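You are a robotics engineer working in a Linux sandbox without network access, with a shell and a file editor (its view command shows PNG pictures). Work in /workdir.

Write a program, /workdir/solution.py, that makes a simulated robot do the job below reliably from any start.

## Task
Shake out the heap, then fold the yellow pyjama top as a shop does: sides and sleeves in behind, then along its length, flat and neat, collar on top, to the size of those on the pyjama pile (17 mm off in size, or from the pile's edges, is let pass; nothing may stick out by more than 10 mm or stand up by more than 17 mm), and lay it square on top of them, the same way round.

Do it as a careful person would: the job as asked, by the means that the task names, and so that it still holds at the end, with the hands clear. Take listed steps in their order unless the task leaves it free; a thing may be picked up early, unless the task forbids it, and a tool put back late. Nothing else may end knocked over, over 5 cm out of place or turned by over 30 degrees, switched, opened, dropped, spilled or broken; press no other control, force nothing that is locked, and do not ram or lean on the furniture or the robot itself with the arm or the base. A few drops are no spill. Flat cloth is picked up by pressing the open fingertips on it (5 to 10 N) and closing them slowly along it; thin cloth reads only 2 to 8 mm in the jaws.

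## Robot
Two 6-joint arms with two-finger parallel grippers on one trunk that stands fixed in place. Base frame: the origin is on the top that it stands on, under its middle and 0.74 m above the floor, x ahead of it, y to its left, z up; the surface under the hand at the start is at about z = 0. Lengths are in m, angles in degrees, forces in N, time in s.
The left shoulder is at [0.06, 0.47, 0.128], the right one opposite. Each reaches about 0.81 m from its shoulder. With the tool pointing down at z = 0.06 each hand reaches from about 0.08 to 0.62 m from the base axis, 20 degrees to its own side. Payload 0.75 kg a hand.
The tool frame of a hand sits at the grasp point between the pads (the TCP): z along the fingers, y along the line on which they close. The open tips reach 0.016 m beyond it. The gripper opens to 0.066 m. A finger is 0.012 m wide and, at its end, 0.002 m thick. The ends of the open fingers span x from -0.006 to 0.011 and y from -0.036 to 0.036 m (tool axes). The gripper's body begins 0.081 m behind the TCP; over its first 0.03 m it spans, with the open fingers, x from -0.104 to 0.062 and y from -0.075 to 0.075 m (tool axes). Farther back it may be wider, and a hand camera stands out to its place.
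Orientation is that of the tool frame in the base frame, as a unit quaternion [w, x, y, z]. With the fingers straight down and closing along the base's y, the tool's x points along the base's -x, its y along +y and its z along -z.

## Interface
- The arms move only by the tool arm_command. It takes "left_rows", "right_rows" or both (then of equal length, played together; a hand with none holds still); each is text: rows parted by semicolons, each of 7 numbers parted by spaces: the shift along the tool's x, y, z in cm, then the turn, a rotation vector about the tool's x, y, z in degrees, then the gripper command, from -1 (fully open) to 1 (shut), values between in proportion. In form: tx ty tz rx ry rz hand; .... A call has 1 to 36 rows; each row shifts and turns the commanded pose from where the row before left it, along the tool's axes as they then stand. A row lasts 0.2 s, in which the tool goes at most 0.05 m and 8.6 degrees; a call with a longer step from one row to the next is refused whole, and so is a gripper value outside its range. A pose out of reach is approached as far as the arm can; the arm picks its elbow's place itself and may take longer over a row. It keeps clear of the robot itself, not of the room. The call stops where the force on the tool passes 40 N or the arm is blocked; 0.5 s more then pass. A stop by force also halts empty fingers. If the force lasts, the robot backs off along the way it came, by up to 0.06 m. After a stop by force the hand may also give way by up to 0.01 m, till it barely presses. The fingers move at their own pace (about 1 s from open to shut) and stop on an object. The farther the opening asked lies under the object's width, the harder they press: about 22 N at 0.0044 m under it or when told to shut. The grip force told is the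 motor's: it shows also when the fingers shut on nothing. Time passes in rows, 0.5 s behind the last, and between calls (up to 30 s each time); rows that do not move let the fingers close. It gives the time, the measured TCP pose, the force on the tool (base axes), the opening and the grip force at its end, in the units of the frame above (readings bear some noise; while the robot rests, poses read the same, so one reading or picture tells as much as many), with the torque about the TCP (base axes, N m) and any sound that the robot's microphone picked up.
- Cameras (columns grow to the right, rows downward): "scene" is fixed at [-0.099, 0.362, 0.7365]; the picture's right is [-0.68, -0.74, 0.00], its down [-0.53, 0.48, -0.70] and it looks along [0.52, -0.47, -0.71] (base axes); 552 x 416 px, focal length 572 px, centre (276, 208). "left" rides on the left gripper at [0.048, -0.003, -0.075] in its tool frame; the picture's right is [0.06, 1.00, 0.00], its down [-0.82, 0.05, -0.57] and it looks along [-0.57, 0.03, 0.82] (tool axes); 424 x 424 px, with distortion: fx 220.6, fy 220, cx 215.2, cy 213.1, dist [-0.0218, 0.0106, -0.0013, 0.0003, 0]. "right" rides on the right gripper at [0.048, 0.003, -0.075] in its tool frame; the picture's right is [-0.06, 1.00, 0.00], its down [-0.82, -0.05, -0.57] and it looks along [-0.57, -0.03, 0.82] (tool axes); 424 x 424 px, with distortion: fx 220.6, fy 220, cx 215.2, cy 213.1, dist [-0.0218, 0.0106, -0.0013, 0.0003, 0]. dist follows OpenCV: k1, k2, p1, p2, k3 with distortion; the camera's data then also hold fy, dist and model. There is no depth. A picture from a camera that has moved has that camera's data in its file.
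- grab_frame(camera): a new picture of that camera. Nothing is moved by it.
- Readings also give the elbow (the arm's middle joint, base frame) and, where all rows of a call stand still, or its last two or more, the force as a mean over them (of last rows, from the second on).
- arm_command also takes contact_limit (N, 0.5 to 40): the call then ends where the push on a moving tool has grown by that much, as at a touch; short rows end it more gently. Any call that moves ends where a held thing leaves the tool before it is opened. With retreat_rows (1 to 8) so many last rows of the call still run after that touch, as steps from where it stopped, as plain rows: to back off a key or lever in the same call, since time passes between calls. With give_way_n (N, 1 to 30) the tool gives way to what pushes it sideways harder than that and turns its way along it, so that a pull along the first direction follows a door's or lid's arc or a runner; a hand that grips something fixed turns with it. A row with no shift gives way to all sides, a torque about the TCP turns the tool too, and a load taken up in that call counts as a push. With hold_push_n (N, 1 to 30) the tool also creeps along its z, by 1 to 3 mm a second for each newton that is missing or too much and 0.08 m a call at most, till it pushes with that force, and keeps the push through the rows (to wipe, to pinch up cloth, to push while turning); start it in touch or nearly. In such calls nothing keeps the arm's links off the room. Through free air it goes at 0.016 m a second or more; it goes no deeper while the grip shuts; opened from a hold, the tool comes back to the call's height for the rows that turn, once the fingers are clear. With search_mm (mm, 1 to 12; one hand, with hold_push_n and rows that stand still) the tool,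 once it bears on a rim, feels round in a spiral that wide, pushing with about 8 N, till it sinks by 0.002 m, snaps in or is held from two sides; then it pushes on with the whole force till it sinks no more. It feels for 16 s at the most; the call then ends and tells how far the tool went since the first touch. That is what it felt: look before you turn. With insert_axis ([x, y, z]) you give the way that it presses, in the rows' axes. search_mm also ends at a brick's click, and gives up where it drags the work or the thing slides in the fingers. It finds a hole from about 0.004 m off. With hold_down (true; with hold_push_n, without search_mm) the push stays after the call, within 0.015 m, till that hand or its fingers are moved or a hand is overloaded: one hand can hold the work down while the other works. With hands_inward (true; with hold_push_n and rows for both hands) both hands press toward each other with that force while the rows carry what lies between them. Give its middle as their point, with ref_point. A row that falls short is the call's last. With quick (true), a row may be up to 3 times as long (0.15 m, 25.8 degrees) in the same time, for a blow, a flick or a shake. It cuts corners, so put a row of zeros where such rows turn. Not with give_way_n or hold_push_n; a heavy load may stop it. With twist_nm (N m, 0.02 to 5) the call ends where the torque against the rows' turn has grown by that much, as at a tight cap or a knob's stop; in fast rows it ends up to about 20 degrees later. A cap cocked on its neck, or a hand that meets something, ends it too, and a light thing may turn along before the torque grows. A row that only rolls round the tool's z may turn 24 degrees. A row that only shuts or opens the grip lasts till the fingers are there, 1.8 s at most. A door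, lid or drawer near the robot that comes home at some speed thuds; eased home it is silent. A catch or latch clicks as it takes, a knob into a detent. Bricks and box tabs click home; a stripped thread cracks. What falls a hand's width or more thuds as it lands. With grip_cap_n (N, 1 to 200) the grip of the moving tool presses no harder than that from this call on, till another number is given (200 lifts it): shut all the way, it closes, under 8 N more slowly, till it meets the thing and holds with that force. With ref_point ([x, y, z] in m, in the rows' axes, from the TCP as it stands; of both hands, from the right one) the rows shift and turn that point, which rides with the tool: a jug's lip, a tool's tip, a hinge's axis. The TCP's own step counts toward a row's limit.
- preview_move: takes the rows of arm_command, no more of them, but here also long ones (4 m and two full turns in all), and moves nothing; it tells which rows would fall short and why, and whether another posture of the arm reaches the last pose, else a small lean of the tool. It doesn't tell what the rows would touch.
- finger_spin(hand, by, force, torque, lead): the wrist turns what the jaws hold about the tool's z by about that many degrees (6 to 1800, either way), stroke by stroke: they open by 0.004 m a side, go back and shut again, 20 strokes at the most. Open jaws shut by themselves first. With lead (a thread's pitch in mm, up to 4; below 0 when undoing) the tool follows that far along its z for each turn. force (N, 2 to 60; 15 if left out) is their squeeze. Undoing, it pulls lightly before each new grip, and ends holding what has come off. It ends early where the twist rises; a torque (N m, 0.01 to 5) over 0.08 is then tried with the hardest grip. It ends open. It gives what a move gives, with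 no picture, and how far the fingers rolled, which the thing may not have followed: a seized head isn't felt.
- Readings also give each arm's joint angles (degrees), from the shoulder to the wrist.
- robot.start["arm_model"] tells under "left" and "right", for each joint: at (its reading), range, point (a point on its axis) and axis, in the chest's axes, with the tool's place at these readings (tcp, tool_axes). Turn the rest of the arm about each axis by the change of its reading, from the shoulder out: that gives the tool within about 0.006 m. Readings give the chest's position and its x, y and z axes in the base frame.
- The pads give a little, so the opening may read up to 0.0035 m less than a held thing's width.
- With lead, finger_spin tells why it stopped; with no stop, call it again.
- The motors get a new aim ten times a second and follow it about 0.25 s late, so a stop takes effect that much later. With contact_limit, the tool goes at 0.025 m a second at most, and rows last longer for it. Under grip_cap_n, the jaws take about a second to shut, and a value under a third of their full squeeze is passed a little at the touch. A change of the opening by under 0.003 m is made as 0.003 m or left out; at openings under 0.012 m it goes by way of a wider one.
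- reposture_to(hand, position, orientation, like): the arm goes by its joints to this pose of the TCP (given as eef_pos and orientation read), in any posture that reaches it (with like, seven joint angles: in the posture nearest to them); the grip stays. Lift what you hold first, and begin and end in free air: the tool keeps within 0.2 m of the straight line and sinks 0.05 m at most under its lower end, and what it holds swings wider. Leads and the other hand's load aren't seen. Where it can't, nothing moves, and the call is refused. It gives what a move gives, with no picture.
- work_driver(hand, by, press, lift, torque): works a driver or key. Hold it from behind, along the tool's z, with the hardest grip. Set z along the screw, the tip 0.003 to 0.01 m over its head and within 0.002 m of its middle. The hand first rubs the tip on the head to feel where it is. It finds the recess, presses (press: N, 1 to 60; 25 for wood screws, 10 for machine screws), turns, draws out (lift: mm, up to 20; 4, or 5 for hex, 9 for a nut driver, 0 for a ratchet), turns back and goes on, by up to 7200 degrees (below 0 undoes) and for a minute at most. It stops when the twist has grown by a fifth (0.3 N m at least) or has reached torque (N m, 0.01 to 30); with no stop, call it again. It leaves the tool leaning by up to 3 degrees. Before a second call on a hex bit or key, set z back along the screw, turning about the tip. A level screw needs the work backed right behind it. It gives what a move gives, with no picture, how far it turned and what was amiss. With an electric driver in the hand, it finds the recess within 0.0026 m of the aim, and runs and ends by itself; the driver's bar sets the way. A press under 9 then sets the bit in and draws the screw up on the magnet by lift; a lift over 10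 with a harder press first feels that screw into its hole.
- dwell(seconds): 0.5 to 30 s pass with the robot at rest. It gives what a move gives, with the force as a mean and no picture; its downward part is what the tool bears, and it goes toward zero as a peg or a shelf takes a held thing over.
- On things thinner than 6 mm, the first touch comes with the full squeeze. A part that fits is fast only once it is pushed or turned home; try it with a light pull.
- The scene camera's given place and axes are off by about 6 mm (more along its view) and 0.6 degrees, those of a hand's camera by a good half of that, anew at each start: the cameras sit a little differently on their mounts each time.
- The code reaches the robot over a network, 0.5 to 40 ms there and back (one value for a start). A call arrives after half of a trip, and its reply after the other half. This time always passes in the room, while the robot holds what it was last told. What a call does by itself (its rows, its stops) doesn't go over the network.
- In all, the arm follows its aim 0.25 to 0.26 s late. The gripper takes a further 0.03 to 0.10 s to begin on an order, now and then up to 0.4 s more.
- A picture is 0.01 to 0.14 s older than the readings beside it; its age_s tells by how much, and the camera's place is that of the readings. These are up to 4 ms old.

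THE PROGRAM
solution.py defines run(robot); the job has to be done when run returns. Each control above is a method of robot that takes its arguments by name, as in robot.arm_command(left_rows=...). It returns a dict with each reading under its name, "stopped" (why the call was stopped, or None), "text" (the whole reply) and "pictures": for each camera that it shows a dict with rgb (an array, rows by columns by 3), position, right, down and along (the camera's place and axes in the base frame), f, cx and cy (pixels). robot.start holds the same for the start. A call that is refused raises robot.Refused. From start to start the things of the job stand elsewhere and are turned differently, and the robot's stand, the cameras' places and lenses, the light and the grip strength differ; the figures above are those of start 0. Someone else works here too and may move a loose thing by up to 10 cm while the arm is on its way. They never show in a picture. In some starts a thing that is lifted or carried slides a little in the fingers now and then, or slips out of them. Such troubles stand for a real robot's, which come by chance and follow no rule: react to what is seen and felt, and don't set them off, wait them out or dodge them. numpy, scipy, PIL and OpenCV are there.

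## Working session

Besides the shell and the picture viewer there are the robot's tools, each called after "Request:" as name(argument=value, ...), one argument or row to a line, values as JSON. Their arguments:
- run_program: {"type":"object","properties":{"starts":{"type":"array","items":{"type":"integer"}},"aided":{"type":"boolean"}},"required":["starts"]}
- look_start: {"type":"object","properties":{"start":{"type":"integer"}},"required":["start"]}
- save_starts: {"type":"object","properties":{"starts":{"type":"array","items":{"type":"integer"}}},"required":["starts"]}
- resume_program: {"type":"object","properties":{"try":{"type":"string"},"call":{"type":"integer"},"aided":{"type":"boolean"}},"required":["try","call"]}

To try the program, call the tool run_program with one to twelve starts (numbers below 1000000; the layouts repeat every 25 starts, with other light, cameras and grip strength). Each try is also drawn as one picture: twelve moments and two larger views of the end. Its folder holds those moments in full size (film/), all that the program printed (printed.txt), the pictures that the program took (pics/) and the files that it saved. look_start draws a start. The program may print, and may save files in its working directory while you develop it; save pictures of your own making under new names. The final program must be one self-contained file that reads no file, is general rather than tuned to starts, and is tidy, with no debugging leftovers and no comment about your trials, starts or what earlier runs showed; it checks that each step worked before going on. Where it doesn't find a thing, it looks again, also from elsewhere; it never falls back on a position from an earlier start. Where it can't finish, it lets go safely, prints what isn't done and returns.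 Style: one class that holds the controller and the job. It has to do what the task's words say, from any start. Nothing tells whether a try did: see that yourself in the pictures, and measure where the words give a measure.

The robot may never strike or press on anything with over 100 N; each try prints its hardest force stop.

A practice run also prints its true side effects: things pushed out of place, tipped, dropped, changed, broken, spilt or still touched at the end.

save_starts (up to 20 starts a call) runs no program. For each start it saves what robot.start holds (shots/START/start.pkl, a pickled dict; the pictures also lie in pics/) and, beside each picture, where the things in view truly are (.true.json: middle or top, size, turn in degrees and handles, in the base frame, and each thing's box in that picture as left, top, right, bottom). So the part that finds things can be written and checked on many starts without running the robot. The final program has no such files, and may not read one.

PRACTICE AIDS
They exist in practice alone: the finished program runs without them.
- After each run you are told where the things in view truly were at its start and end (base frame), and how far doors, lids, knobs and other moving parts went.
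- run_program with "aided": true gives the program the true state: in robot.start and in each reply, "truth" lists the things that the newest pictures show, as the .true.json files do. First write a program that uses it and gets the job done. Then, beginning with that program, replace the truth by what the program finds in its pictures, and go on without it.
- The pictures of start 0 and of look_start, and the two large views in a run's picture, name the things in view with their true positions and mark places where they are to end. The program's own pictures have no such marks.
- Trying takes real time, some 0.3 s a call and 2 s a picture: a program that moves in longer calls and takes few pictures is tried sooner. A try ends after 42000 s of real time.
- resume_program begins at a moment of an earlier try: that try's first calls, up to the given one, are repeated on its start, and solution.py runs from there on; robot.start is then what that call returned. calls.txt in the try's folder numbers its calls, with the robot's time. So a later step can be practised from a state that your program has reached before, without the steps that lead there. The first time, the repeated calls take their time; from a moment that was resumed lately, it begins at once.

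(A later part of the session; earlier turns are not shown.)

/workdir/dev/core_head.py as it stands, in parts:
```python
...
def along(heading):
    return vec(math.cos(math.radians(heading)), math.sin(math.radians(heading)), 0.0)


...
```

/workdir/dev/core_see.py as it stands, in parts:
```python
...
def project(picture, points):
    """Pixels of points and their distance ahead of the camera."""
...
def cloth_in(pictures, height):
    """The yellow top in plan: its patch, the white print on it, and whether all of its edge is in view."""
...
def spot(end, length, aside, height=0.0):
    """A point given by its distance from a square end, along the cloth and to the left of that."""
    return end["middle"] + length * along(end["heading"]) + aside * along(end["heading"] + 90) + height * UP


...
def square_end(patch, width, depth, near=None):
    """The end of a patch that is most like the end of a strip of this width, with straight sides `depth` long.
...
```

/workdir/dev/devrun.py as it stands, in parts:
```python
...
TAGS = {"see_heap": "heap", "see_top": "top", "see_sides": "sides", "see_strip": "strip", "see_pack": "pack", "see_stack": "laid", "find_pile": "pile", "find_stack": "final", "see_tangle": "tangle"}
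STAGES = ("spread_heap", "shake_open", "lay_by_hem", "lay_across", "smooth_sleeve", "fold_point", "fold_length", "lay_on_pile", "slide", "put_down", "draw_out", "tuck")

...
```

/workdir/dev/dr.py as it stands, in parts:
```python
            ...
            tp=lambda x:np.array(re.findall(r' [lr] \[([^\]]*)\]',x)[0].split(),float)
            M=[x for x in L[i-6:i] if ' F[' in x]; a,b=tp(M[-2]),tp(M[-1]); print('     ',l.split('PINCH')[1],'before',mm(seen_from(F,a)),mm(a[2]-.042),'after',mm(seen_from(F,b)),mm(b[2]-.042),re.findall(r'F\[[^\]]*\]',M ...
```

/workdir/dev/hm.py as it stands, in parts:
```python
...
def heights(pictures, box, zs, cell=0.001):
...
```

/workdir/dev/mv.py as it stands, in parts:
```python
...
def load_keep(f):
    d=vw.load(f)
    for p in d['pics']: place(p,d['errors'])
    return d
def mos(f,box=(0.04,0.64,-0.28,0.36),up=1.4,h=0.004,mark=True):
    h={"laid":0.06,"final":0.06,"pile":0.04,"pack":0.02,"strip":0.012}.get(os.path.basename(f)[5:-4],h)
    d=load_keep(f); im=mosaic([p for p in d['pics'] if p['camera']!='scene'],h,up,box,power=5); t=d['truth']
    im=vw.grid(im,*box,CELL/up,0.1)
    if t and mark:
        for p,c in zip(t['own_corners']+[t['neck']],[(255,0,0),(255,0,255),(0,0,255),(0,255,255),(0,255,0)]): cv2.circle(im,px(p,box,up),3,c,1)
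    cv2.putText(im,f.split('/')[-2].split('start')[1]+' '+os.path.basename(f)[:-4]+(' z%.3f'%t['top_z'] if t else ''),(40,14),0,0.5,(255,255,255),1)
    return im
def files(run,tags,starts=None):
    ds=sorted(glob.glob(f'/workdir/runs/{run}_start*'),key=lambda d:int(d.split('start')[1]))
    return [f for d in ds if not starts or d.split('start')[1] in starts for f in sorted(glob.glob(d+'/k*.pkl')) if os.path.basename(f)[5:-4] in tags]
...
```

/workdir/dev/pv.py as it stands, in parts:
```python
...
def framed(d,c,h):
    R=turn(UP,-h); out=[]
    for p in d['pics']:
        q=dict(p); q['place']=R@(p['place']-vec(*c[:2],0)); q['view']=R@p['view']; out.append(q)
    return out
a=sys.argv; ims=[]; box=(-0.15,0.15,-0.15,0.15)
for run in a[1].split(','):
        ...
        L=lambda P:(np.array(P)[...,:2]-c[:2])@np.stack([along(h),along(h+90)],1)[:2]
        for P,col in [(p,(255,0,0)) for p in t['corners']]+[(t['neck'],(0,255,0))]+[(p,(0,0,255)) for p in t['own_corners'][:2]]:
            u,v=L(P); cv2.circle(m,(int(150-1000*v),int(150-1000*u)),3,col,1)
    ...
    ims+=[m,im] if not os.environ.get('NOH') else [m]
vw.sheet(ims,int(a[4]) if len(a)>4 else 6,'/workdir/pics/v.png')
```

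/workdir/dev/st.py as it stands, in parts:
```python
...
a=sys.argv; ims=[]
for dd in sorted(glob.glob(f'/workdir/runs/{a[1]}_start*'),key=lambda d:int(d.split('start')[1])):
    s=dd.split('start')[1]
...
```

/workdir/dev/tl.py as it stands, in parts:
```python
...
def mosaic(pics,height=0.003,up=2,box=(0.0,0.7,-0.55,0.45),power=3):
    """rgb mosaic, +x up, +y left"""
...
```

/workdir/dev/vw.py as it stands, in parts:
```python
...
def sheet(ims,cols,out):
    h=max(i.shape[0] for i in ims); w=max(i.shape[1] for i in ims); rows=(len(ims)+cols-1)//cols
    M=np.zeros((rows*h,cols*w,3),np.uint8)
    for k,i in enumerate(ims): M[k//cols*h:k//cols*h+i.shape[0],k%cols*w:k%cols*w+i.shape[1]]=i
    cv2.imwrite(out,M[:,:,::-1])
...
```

```bash
cd /workdir; sed -i "s/for x in L\[i-6:i\]/for x in L[i-40:i]/" dev/dr.py; python3 dev/dr.py 027 77,78,79,80,82,83,86,89,90,95,98 v | sed 's/draw_out//; s/before//; s/after/->/' | tr -d "'[],"
```

```text
-- 77
  pile    0    0   0 low    9    1 | neck   72    8 fold -127 -117 z   41
        left 0.0    88   57    5 ->   75   56    9 F0.0 -0.7 11.5 F3.0 -2.1 8.2
        left 0.0    85   54    4 ->   72   53    9 F1.7 -1.9 9.7 F0.5 1.5 5.9
        left 0.0    77   64    3 ->   76   62    0 F1.9 -4.8 4.4 F7.5 -3.8 8.0
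        left 0.0    76   60    0 ->   65   59    1 F1.8 -3.3 5.5 F3.7 -1.4 4.1
       level=PILE_TOP)    65   59    1 ->   59   62   18 F3.7 -1.4 4.1 F-4.2 7.2 -0.8
  pile  -29  -15   5 low  -14   -9 | neck   70    8 fold -131 -117 z   40
        left 0.0045    39   30   12 ->   26   30   14 F-1.1 1.6 9.3 F0.3 1.3 8.4
        right 0.0022    52  -72    9 ->   36  -73    6 F-0.4 0.0 4.9 F6.7 3.1 8.6
  pile  -29  -16   6 low  -14  -10 | neck  132   20 fold  -70  -61 z   39
  pile  -29  -16   6 low  -14  -10 | neck  132   21 fold  -71  -63 z   34
-- 78
  pile    0    0   0 low    8   -1 | neck   88   14 fold -105 -104 z   53
        left 0.0019    95   66    7 ->   79   62   12 F-2.2 7.2 7.0 F0.5 0.8 8.1
        right 0.0022    92  -28    8 ->   76  -27    6 F0.1 0.7 6.6 F5.8 2.7 9.5
  pile    1    0  -1 low    9   -1 | neck   98    5 fold -104 -104 z   35
  pile    1    0  -1 low    9   -1 | neck   99    5 fold -108 -105 z   28
-- 79
  pile    0    0   0 low    7    0 | neck   59   -2 fold -129 -125 z   49
        left 0.002    62   52   11 ->   46   52   13 F1.1 -0.2 13.7 F4.5 -4.9 9.2
        right 0.0019    58  -48   10 ->   40  -46   10 F5.2 0.8 14.7 F9.4 3.9 9.5
  pile    0    0   0 low    7    0 | neck   97   -6 fold -109 -106 z   36
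  pile    0    0   0 low    7    0 | neck   98   -4 fold -112 -109 z   33
-- 80
  pile    0    0   0 low   12    7 | neck   76   15 fold -127 -103 z   41
        left 0.0008    83   56    9 ->   65   56   11 F1.2 -0.3 12.1 F4.2 -4.5 8.5
        left 0.0025    76   52    9 ->   60   51   11 F0.2 0.3 7.9 F0.2 -3.0 7.1
        right 0.0    88  -36    6 ->   74  -36    3 F1.2 -0.8 2.0 F7.2 2.3 8.9
        right 0.0    82  -39   12 ->   70  -38    3 F-0.8 0.0 0.7 F4.5 2.3 9.5
        right 0.0025    79  -33   11 ->   65  -31    4 F0.6 -0.3 1.1 F4.7 0.8 8.0
  pile   -1    0  -1 low   12    7 | neck   86    6 fold -120 -100 z   42
  pile    0    0  -1 low   12    7 | neck   85    6 fold -124 -103 z   35
-- 82
  pile    0    0   0 low    9    2 | neck   72   12 fold -128 -125 z   42
        left 0.0    81   61   16 ->   67   61   17 F-0.1 0.3 9.2 F1.9 -0.9 9.0
        left 0.003    75   57   14 ->   60   57   17 F1.2 -0.8 6.8 F2.5 -2.3 9.4
        right 0.0034    80  -35    7 ->   63  -36    7 F0.0 -0.1 4.1 F3.9 2.7 7.7
  pile    1    0  -1 low   10    3 | neck   88    6 fold -125 -120 z   43
  pile   16    6   0 low   24    8 | neck   60   -1 fold -147 -141 z   34
-- 83
  pile    0    0   0 low   10    0 | neck   47    9 fold -148 -122 z   39
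        left 0.0    65   50   10 ->   65   50    8 F1.3 0.0 12.6 F0.3 0.4 11.7
        left 0.0035    63   46    8 ->   55   45    8 F3.3 -1.3 10.1 F-1.5 -2.4 9.3
        right 0.0    59  -54    6 ->   58  -55    3 F0.5 -0.1 9.0 F-0.9 -0.3 7.4
        right 0.0043    53  -57    4 ->   53  -57    3 F4.3 1.5 7.8 F1.3 0.6 9.0
  pile    1   -1   0 low   10    0 | neck   87   12 fold -104 -101 z   36
        left 0.0017   105   45   11 ->  103   46   11 F-0.6 2.4 12.2 F-2.9 0.9 6.6
        right 0.0   107  -53    4 ->  107  -53    3 F3.6 1.0 9.8 F-1.3 -2.7 7.5
        right 0.002   102  -54    4 ->  101  -56    3 F3.5 3.0 9.1 F0.5 1.0 8.5
  pile    1   -1   0 low   10    0 | neck   98   13 fold  -94  -89 z   39
  pile    1   -1   0 low   10    0 | neck   98   15 fold -100  -93 z   32
-- 86
  pile    0    0   0 low    9   -1 | neck   84    3 fold -116  -95 z   42
        left 0.0    86   45   18 ->   78   45   19 F0.3 2.6 12.9 F-3.0 -0.8 8.8
        left 0.0056    83   41   18 ->   74   41   19 F0.2 2.9 14.4 F0.2 -2.7 9.7
        right 0.004    82  -45   11 ->   81  -45   12 F1.7 0.1 15.7 F-0.4 0.8 9.0
  pile    1    0   0 low    9   -1 | neck  111    4 fold -102  -84 z   41
  pile    1    0   0 low    9   -1 | neck  107    7 fold -104  -89 z   35
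-- 89
  pile    0    0   0 low   12    3 | neck   46   -2 fold -121 -116 z   42
        left 0.0    74   56    6 ->   74   56    4 F0.3 0.7 14.1 F0.8 -0.9 13.9
        left 0.0023    72   54    6 ->   69   52    6 F2.5 -0.9 11.5 F0.4 0.5 11.4
        right 0.0    73  -42    7 ->   73  -42    1 F0.2 -0.4 4.9 F-2.1 0.2 9.0
        right 0.0    69  -47    7 ->   68  -45    1 F0.2 1.0 2.1 F-5.5 -1.9 11.4
        right 0.0014    64  -38    2 ->   65  -38    2 F-0.9 -1.9 5.1 F0.6 0.3 2.3
        right 0.003    61  -42    9 ->   62  -41    2 F1.3 -0.1 1.9 F-0.9 -0.1 9.0
  pile    1    0   0 low   12    3 | neck   85   -5 fold -103  -91 z   38
  pile    1    0   0 low   12    3 | neck   85   -4 fold -104  -91 z   32
-- 90
  pile    0    0   0 low   13    6 | neck   40  -12 fold -140 -125 z   45
        left 0.0    53   65    5 ->   57   68    1 F0.6 1.4 13.3 F2.1 0.9 5.9
        left 0.0    51   63    1 ->   57   63    1 F3.2 -1.4 7.2 F4.7 -1.8 6.6
        left 0.0    45   71    1 ->   51   70    0 F1.8 -1.0 5.9 F1.6 2.0 5.9
        left 0.0    40   67    2 ->   46   66    0 F3.1 -2.2 3.6 F2.8 -0.1 7.7
       level=PILE_TOP)    46   66    0 ->   37   67    1 F2.8 -0.1 7.7 F0.0 -0.8 1.9
  pile  -22   -9   4 low  -11   -3 | neck   38  -12 fold -141 -131 z   44
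        left 0.0047    28   50    7 ->   20   48    8 F0.1 1.0 13.7 F-0.9 -2.4 8.6
        right 0.0    30  -56    8 ->   30  -55    5 F0.0 -0.6 10.1 F1.2 -0.6 8.3
        right 0.0    25  -60    4 ->   25  -60    2 F1.8 1.3 10.8 F-1.0 -0.3 10.9
        right 0.0    20  -56    3 ->   19  -53    2 F2.7 1.6 2.0 F0.6 2.1 5.5
        right 0.0    14  -59    5 ->   14  -57    2 F2.6 0.7 -0.1 F-1.3 0.0 8.3
       level=PILE_TOP)    14  -57    2 ->   11  -60    6 F-1.3 0.0 8.3 F-1.2 -0.4 -2.1
  pile  -20   -9   3 low  -11   -3 | neck   42  -13 fold -139 -129 z   51
        left 0.0021    31   51    8 ->   30   53    7 F1.2 2.4 10.5 F-0.9 2.4 3.3
        right 0.0    23  -60    5 ->   22  -60    0 F1.5 0.8 2.8 F-0.6 -0.5 6.3
        right 0.0    18  -65    1 ->   18  -64    0 F3.3 1.8 6.8 F0.3 1.3 5.7
        right 0.0    14  -59    4 ->   14  -57    0 F2.0 1.4 0.9 F-0.5 0.4 6.5
        right 0.0     8  -61    3 ->    9  -60    0 F2.8 3.1 1.9 F1.2 2.1 9.1
       level=PILE_TOP)     9  -60    0 ->    6  -63    7 F1.2 2.1 9.1 F0.2 -1.2 -3.1
       level=PILE_TOP)     9  -60    0 ->    6  -63    7 F1.2 2.1 9.1 F0.2 -1.2 -3.1
-- 95
  pile    0    0   0 low    8    1 | neck   45    9 fold -135  -88 z   67
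        left 0.0029    69   70    7 ->   61   70    8 F-0.8 0.3 13.8 F-2.0 -2.7 8.9
        right 0.0022    54  -40    5 ->   53  -39    5 F-0.6 0.2 2.4 F2.2 1.8 4.0
  pile    1    1   0 low    8    1 | neck  115    4 fold -112  -89 z   55
  pile    1    1   0 low    8    1 | neck  113    7 fold -116  -91 z   47
-- 98
  pile    0    0   0 low    8   -1 | neck   81   10 fold -113 -109 z   50
        left 0.0    85   60    8 ->   86   62    0 F1.8 0.2 13.0 F0.1 0.5 7.4
        left 0.0    82   57    4 ->   87   59    1 F1.0 -0.6 11.5 F1.8 3.2 5.7
        left 0.0    80   68   -1 ->   80   68   -2 F4.4 -3.8 6.1 F1.7 0.6 9.2
        left 0.0    71   64    4 ->   79   64    1 F2.6 -2.3 6.4 F1.0 2.4 6.7
       level=PILE_TOP)    79   64    1 ->   76   66    9 F1.0 2.4 6.7 F-5.1 6.7 -0.2
  pile   -6   -1   1 low    1    0 | neck   73   16 fold -119 -117 z   44
        left 0.002    58   53    9 ->   53   53    8 F2.5 -2.4 14.0 F0.1 -1.2 13.4
        right 0.0    74  -42    4 ->   72  -41    4 F5.3 1.2 12.0 F-0.9 -2.1 7.0
        right 0.002    68  -44    4 ->   69  -45    4 F7.5 2.6 9.1 F4.4 1.4 8.4
  pile   -8   -2   2 low    0    0 | neck   99    5 fold  -94  -89 z   50
  pile   -8   -2   2 low    0    0 | neck   98    6 fold -102  -98 z   40
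```

```bash
cd /workdir; cat > dev/pk.py <<'E'
"""pk.py run starts: last pack view before the lay, in its own frame (mirrored as it will lie), beside the first laid view"""
exec(open("/workdir/dev/pv.py").read().split("a=sys.argv; ims=[]; box=(-0.15")[0])
a=sys.argv; ims=[]; box=(-0.15,0.15,-0.13,0.13)
for dd in sorted(glob.glob(f'/workdir/runs/{a[1]}_start*'),key=lambda d:int(d.split('start')[1])):
    s=dd.split('start')[1]
    if a[2]!='all' and s not in a[2].split(','): continue
    fs=files(a[1],['pack','laid'],[s]); k=[i for i,f in enumerate(fs) if 'laid' in f]
    if not k: continue
    d=load_keep(fs[k[0]-1]); e=square_end(cloth_in(d['pics'],0.014)['patch'],0.18,0.17,180); c=spot(e,0.1145,0); h=e['heading']
    m=mosaic(framed(d,c,h),0.02,2,box,power=5)[:300,:260].copy(); t=d['truth']
    L=lambda P:(np.array(P)[...,:2]-c[:2])@np.stack([along(h),along(h+90)],1)[:2]
    for P in t['own_corners'][:2]: u,v=L(P); cv2.circle(m,(int(130-1000*v),int(150-1000*u)),3,(0,0,255),1)
    m=m[:,::-1].copy()
    d=load_keep(fs[k[0]]); c,h=d['piles'][True]; h+=90; t=d['truth']
    n=mosaic(framed(d,c,h),0.062,2,box,power=5)[:300,:260].copy()
    for P in t['own_corners'][:2]: u,v=L(P); cv2.circle(n,(int(130-1000*v),int(150-1000*u)),3,(0,0,255),1)
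    for q in (m,n): cv2.rectangle(q,(130-95,150-115),(130+95,150+115),(255,255,255),1)
    cv2.putText(m,s,(4,14),0,0.5,(255,255,255),1); ims+=[m,n]
vw.sheet(ims,6,'/workdir/pics/v.png')
E
python3 dev/pk.py 027 all
```

```text
(no output)
```

View /workdir/pics/v.png

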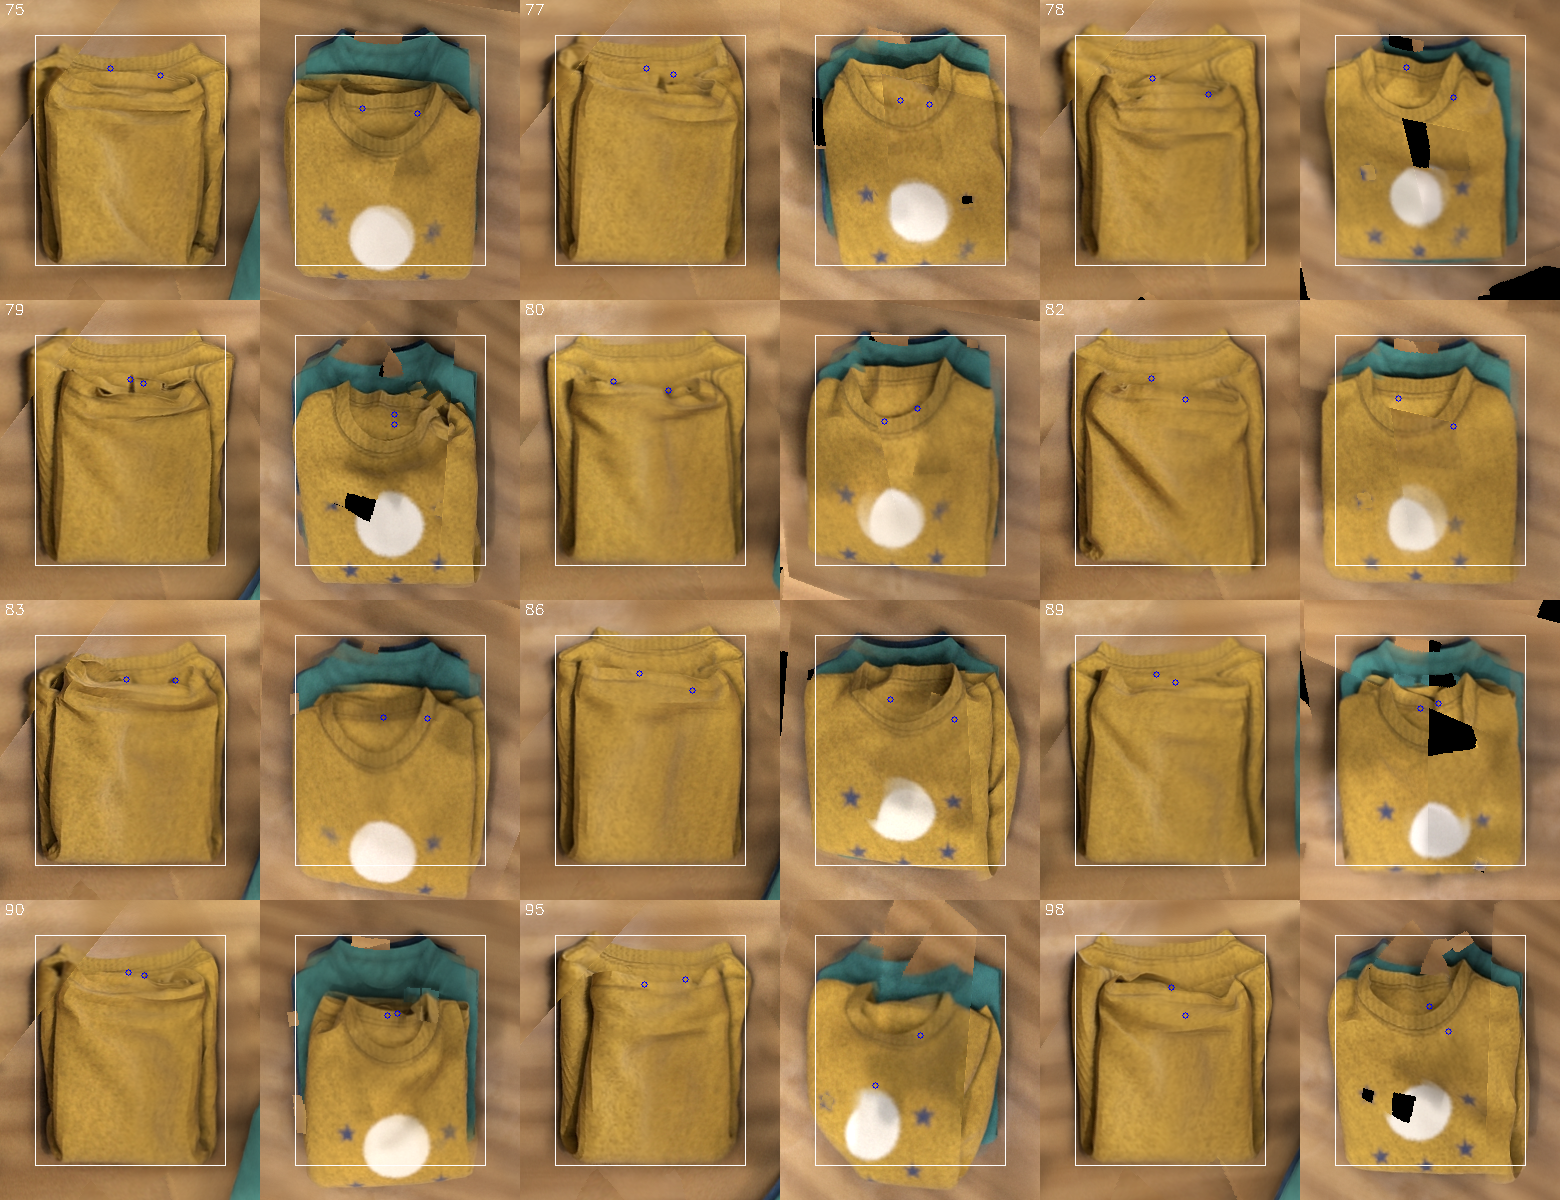

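```bash
cd /workdir; cat > dev/rw.py <<'E'
"""rw.py run starts which: the single overhead pictures of the k-th laid keep, rectified in the pile's true frame"""
exec(open("/workdir/dev/pv.py").read().split("a=sys.argv; ims=[]; box=(-0.15")[0])
a=sys.argv; ims=[]; box=(-0.16,0.16,-0.14,0.14)
for s in a[2].split(','):
    f=files(a[1],['laid'],[s])[int(a[3])]; d=load_keep(f)
    if d['piles']: c,h=d['piles'][True]; h+=90
    else: c,h=d['pile']['middle'],d['pile']['heading']
    for p in framed(d,c,h):
        X,Y=np.meshgrid(np.arange(box[1],box[0],-.001),np.arange(box[3],box[2],-.001),indexing='ij')
        m=cv2.remap(p['rgb'],project(p,np.stack([X,Y,np.full(X.shape,0.058)],-1))[0],None,cv2.INTER_CUBIC)
        cv2.rectangle(m,(140-95,160-115),(140+95,160+115),(255,255,255),1); cv2.circle(m,(int(140-1000*p['place'][1]),int(160-1000*p['place'][0])),4,(255,0,0),2)
        cv2.putText(m,s,(4,14),0,0.5,(255,255,255),1); ims.append(m)
vw.sheet(ims,int(a[4]) if len(a)>4 else 4,'/workdir/pics/v.png')
E
python3 dev/rw.py 027 86,83,98,95 0
```

```text
(no output)
```

View /workdir/pics/v.png

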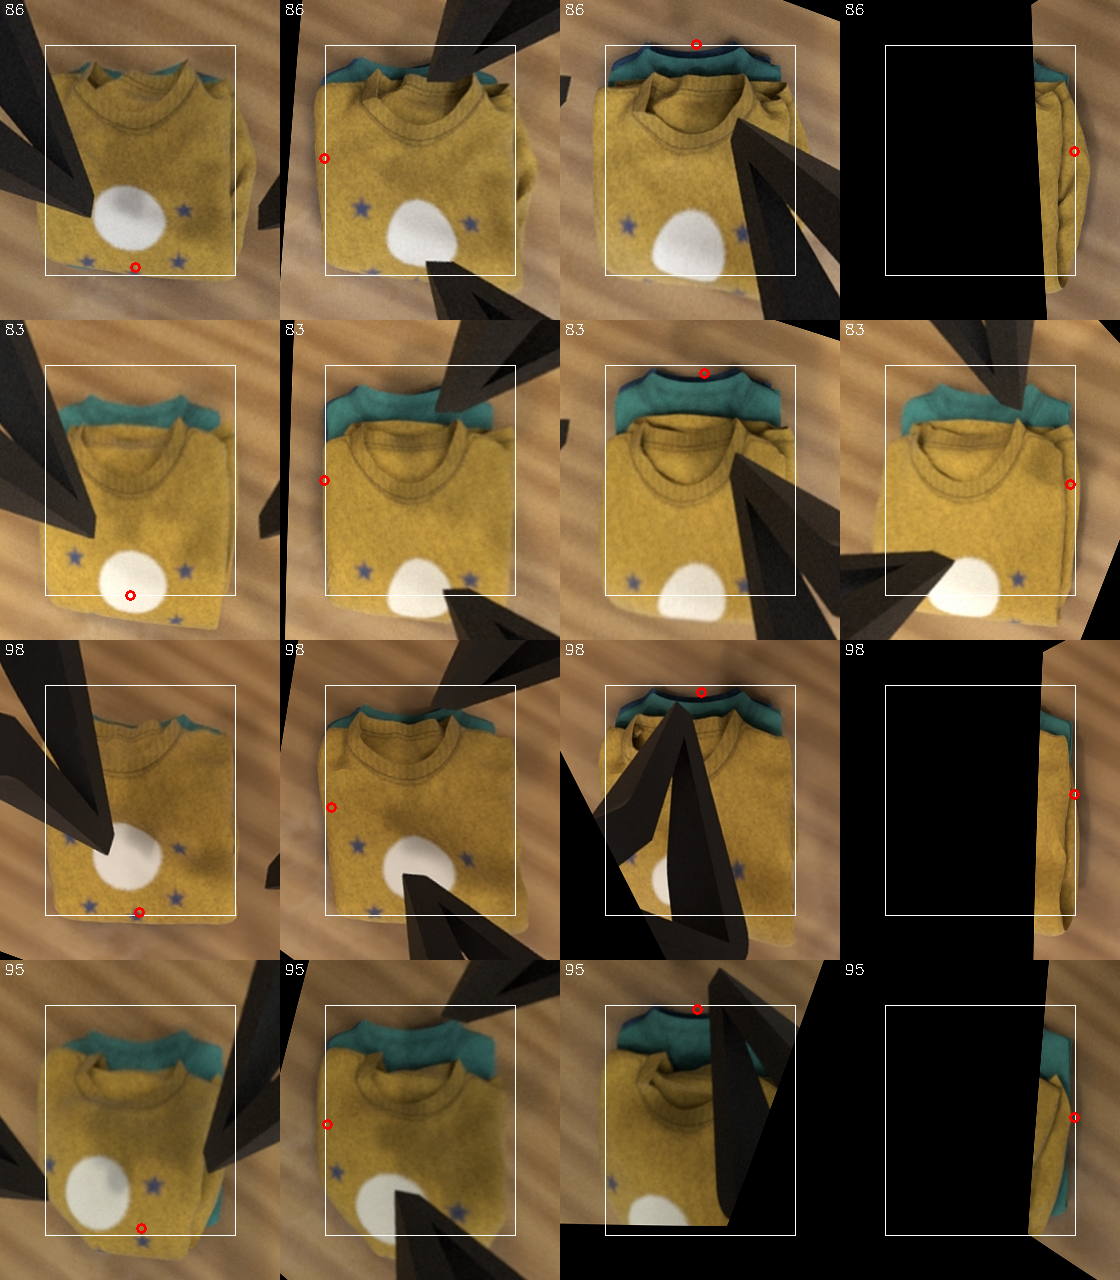

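```bash
cd /workdir; cat > /tmp/rec.py <<'E'
exec(open('/workdir/dev/mv.py').read().split("if __name__")[0])
ims=[]
for s in sys.argv[2].split(','):
    fs=files(sys.argv[1],['tangle','top'],[s]); k=[i for i,f in enumerate(fs) if 'tangle' in f]
    if not k: print(s,'none'); continue
    fs=[f for f in fs[k[0]:] if 'top' in f][:int(sys.argv[3])]
    row=[mos(f,(0.02,0.68,-0.26,0.4),up=0.8) for f in fs]
    ims+=row+[np.zeros_like(row[0])]*(int(sys.argv[3])-len(row))
vw.sheet(ims,int(sys.argv[3]),'/workdir/pics/v.png')
E
python3 /tmp/rec.py 025 25,27,28,29,30,32,33,39 7
```

```text
(no output)
```

View /workdir/pics/v.png

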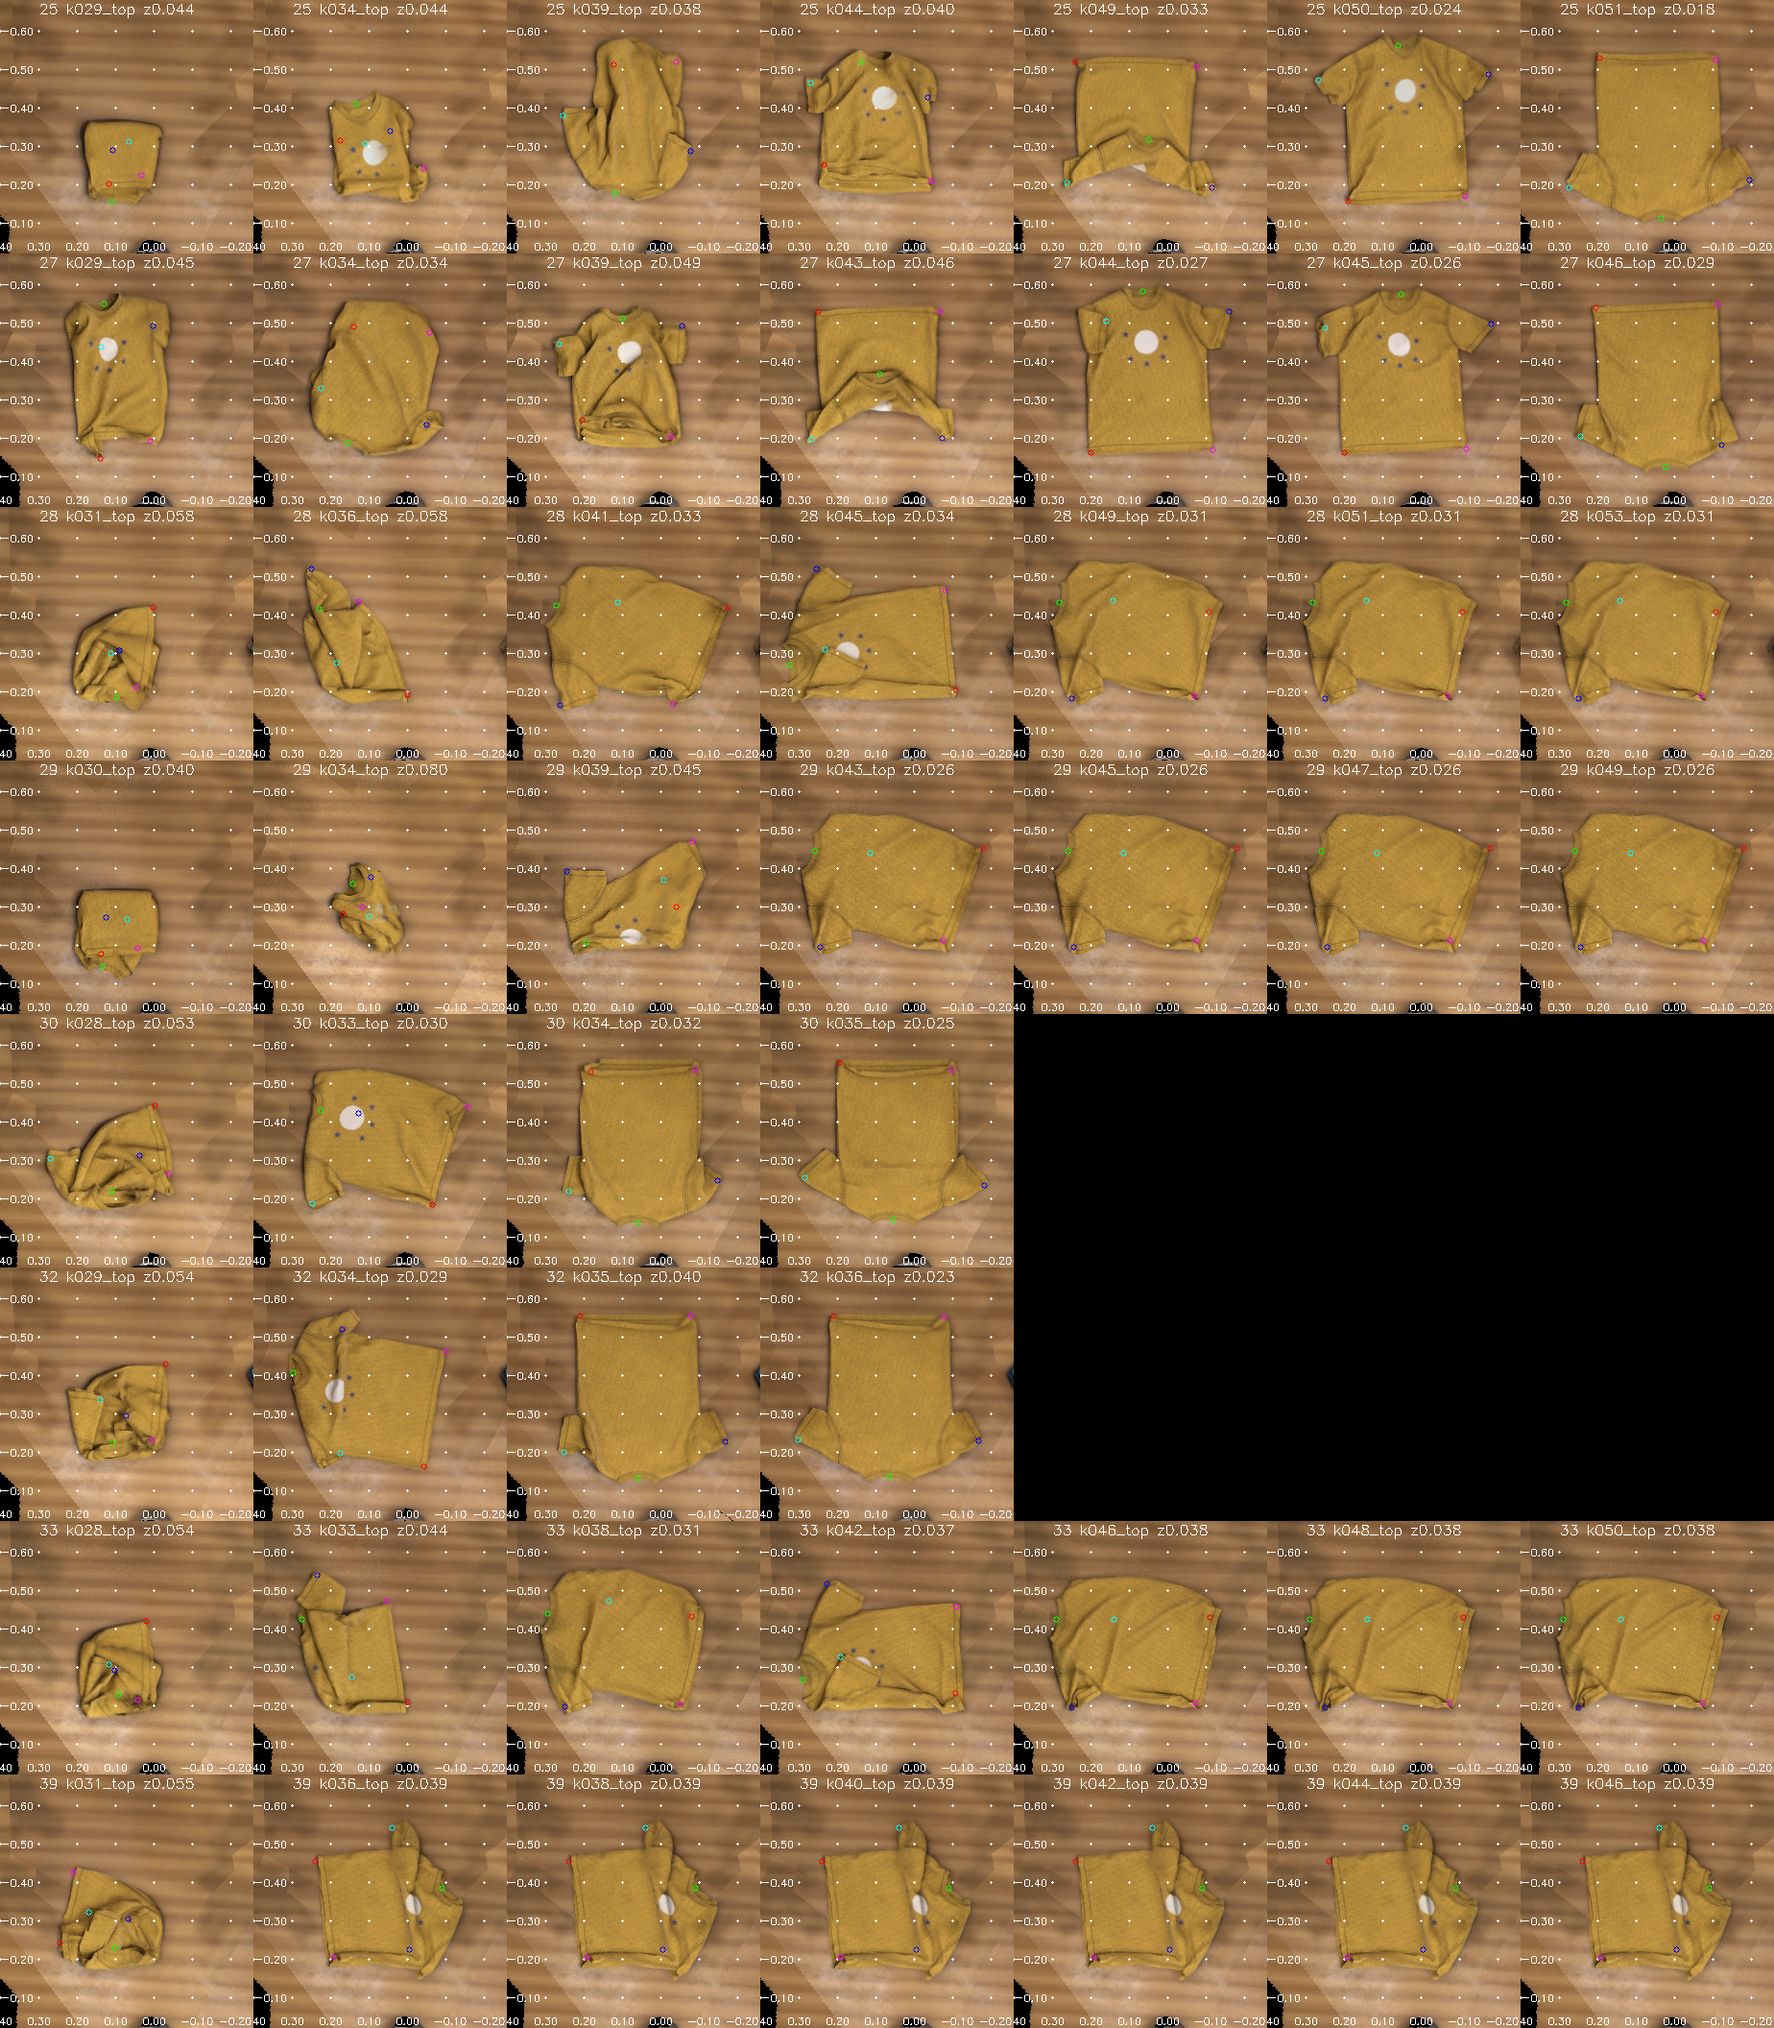

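```bash
cd /workdir; cat > dev/ph.py <<'E'
"""ph.py run starts which cols: mosaic + height map of the k-th laid keep"""
exec(open("/workdir/dev/pv.py").read().split("a=sys.argv; ims=[]; box=(-0.15")[0])
a=sys.argv; ims=[]; box=(-0.14,0.14,-0.125,0.125)
for dd in sorted(glob.glob(f'/workdir/runs/{a[1]}_start*'),key=lambda d:int(d.split('start')[1])):
    s=dd.split('start')[1]
    if a[2]!='all' and s not in a[2].split(','): continue
    fs=files(a[1],['laid'],[s])
    for k in a[3].split(','):
        if not fs or int(k)>=len(fs): continue
        d=load_keep(fs[int(k)]); t=d['truth']
        if d['piles']: c,h=d['piles'][True]; h+=90
        else: c,h=d['pile']['middle'],d['pile']['heading']
        pics=framed(d,c,h); H,S=heights(pics,box,np.arange(0,0.056,0.0015)+0.042); H-=0.042
        im=cv2.applyColorMap(np.clip(H/0.05*255,0,255).astype('u1'),cv2.COLORMAP_TURBO)[::-1,::-1,::-1].copy(); im[S[::-1,::-1]<0.1]//=4
        inner=np.zeros(H.shape,bool); inner[45:-45,45:-45]=True; ok=inner&(S>0.1)
        cv2.putText(im,s+(' z%.3f'%(t['top_z']-.042) if t else ''),(4,14),0,0.5,(255,255,255),1); cv2.rectangle(im,(125-95,140-115),(125+95,140+115),(255,255,255),1)
        for j in range(6): cv2.rectangle(im,(10+20*j,268),(30+20*j,278),tuple(int(c) for c in cv2.applyColorMap(np.uint8([[min(255,51*j)]]),cv2.COLORMAP_TURBO)[0,0,::-1]),-1)
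        print(s,k,'true peak',t and round(t['top_z']-.042,3),'pctl 20/50/80/99',np.percentile(H[ok],[20,50,80,99]).round(3) if ok.any() else None,'valid %.2f'%(ok.sum()/inner.sum())); ims.append(im)
vw.sheet(ims,int(a[4]),'/workdir/pics/v.png')
E
python3 dev/ph.py 027 75,77,78,79,80,82,83,86,89,98 -2,-1 8
```

```text
75 -2 true peak 0.039 pctl 20/50/80/99 [0.022 0.029 0.035 0.049] valid 0.98
75 -1 true peak 0.033 pctl 20/50/80/99 [0.021 0.027 0.03  0.045] valid 0.97
77 -2 true peak 0.039 pctl 20/50/80/99 [0.019 0.029 0.035 0.052] valid 0.80
77 -1 true peak 0.034 pctl 20/50/80/99 [0.016 0.026 0.029 0.051] valid 0.84
78 -2 true peak 0.035 pctl 20/50/80/99 [0.024 0.029 0.032 0.036] valid 0.82
78 -1 true peak 0.028 pctl 20/50/80/99 [0.022 0.026 0.029 0.032] valid 0.80
79 -2 true peak 0.036 pctl 20/50/80/99 [0.03  0.035 0.039 0.052] valid 0.58
79 -1 true peak 0.033 pctl 20/50/80/99 [0.027 0.032 0.035 0.054] valid 0.59
80 -2 true peak 0.042 pctl 20/50/80/99 [0.016 0.03  0.039 0.045] valid 0.89
80 -1 true peak 0.035 pctl 20/50/80/99 [0.019 0.029 0.032 0.038] valid 0.86
82 -2 true peak 0.043 pctl 20/50/80/99 [0.013 0.026 0.039 0.056] valid 0.81
82 -1 true peak 0.034 pctl 20/50/80/99 [0.013 0.027 0.035 0.056] valid 0.79
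83 -2 true peak 0.039 pctl 20/50/80/99 [0.024 0.029 0.035 0.039] valid 0.98
83 -1 true peak 0.032 pctl 20/50/80/99 [0.024 0.027 0.03  0.033] valid 0.98
86 -2 true peak 0.041 pctl 20/50/80/99 [0.024 0.033 0.046 0.054] valid 0.88
86 -1 true peak 0.035 pctl 20/50/80/99 [0.022 0.035 0.042 0.052] valid 0.88
89 -2 true peak 0.038 pctl 20/50/80/99 [0.019 0.03  0.035 0.04 ] valid 0.73
89 -1 true peak 0.032 pctl 20/50/80/99 [0.021 0.026 0.029 0.042] valid 0.72
98 -2 true peak 0.05 pctl 20/50/80/99 [0.024 0.035 0.042 0.052] valid 0.61
98 -1 true peak 0.04 pctl 20/50/80/99 [0.021 0.029 0.035 0.042] valid 0.62
```

View /workdir/pics/v.png

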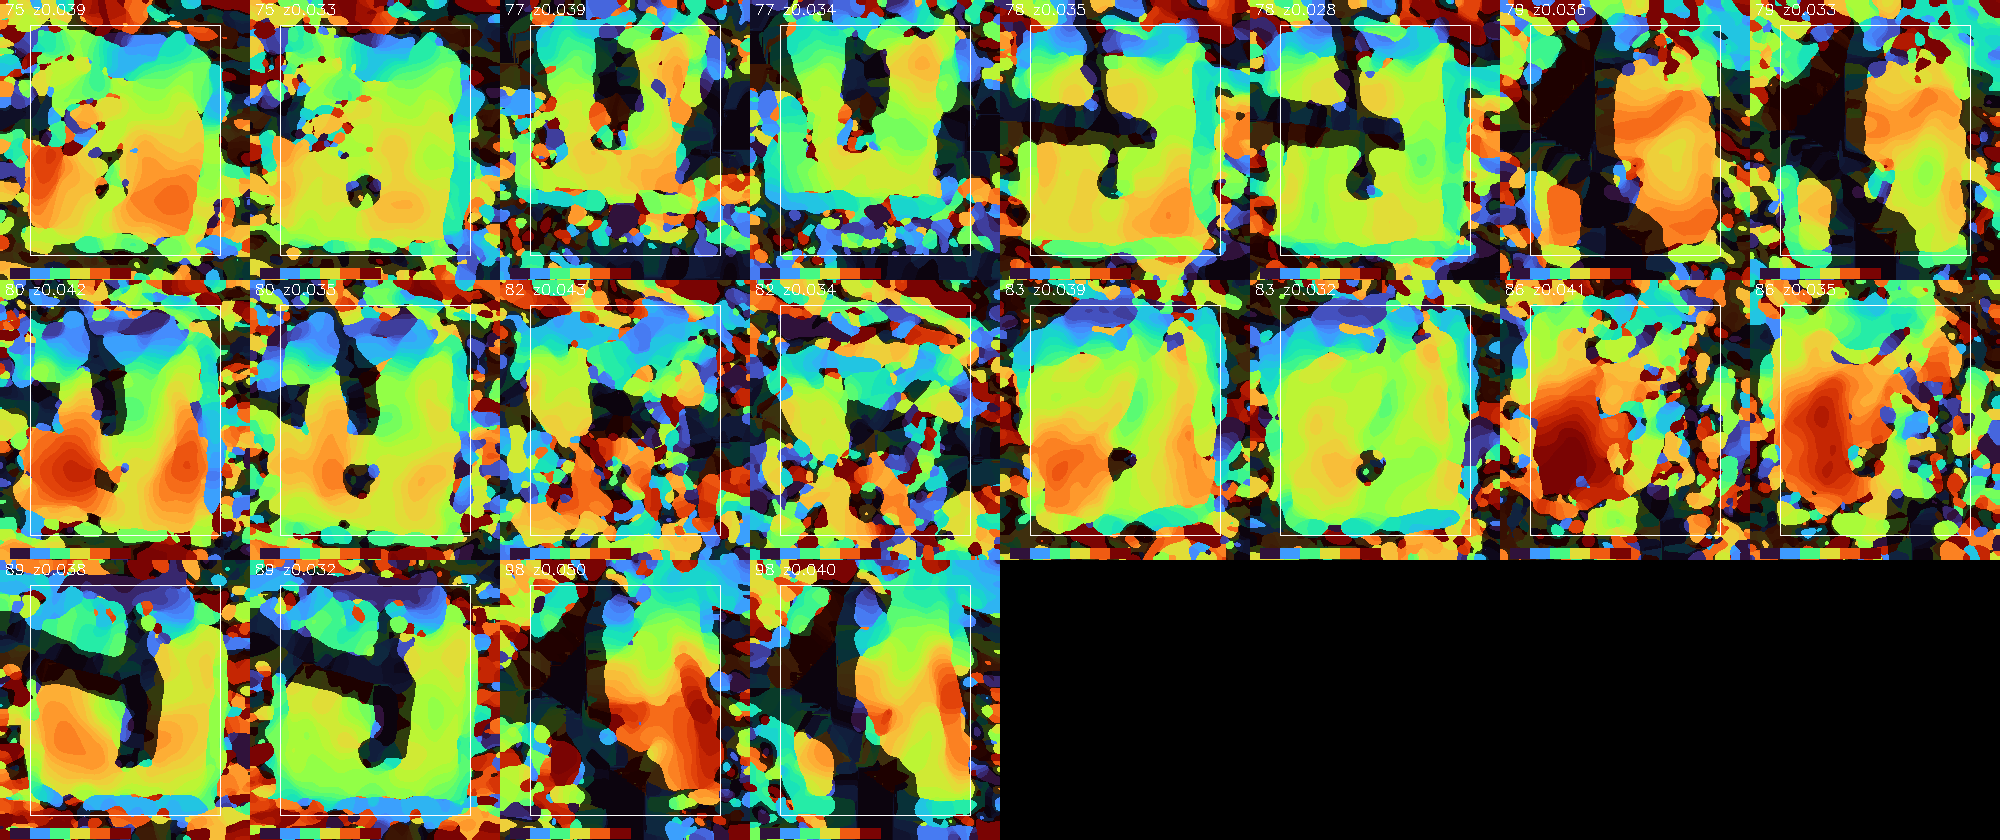

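```bash
cd /workdir; for d in runs/025_start* runs/026_start* runs/027_start*; do echo -n "${d#runs/}: "; awk '/PINCH lay_on/{printf "%s%s ", substr($(NF-1),1,1), $NF*1000; n++} /g_lay_o/{if(!k++){print "| " prev; exit}} {prev=$0; sub(/.* l \[/,"",prev); gsub(/[^g]*g/,"g",prev)} ' $d/log.txt | cut -c1-100 | tr -d '\n'; grep -B1 -m1 g_lay_o $d/log.txt | head -1 | grep -o " g0\.[0-9]*" | tr -d '\n'; echo; done
```

```text
025_start25: l3.7 r6.7 | gg0.0063  g0.0037 g0.0063
025_start27: l6.9 r4.6 | gg0.004  g0.0063 g0.004
025_start28: l0 l5 r6.5 | gg0.0063  g0.004 g0.0063
025_start29: l5.9 r7 | gg0.0062  g0.0036 g0.0062
025_start30: l6.8 r7.6 | gg0.0072  g0.0068 g0.0072
025_start32: l3.9 r7.2 | gg0.0066  g0.0036 g0.0066
025_start33: l6.5 r8 | gg0.0076  g0.0053 g0.0076
025_start36: l7.8 r7.8 | gg0.0071  g0.0068 g0.0071
025_start39: l6.5 r2.7 | gg0.0024  g0.0058 g0.0024
025_start40: l6.2 r7.3 | gg0.0067  g0.005 g0.0067
025_start45: 
025_start48: l3.6 r6.8 | gg0.0065  g0.0032 g0.0065
026_start50: l6.9 r6.5 | gg0.0063  g0.0063 g0.0063
026_start52: 
026_start53: l7.7 r6.5 | gg0.0055  g0.0043 g0.0055
026_start54: l4.6 r7.5 | gg0.0066  g0.0041 g0.0066
026_start55: l6.5 r6.5 | gg0.0061  g0.0038 g0.0061
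026_start57: l2.9 r6.8 | gg0.0042  g0.0023 g0.0042
026_start58: l5.3 r7.3 | gg0.0062  g0.0044 g0.0062
026_start61: 
026_start64: 
026_start65: l4.1 r7 | gg0.0063  g0.0034 g0.0063
026_start70: 
026_start73: 
027_start75: l7.1 r7.1 | gg0.0036  g0.0044 g0.0036
027_start77: l7 r8 | gg0.0074  g0.0064 g0.0074
027_start78: l7 r7 | gg0.0067  g0.007 g0.0067
027_start79: l7.1 r7.8 | gg0.0077  g0.0066 g0.0077
027_start80: l6.2 r7 | gg0.0045  g0.0053 g0.0045
027_start82: l7.2 r6.1 | gg0.0053  g0.0067 g0.0053
027_start83: l4.6 r7.8 | gg0.0072  g0.0041 g0.0072
027_start86: l8 r8 | gg0.0072  g0.0048 g0.0072
027_start89: l6.7 r7.4 | gg0.0069  g0.0046 g0.0069
027_start90: l7.2 r7.6 | gg0.0072  g0.0061 g0.0072
027_start95: l4.6 r4 | gg0.0037  g0.0039 g0.0037
027_start98: l6.8 r4.8 | gg0.0046  g0.0066 g0.0046
```

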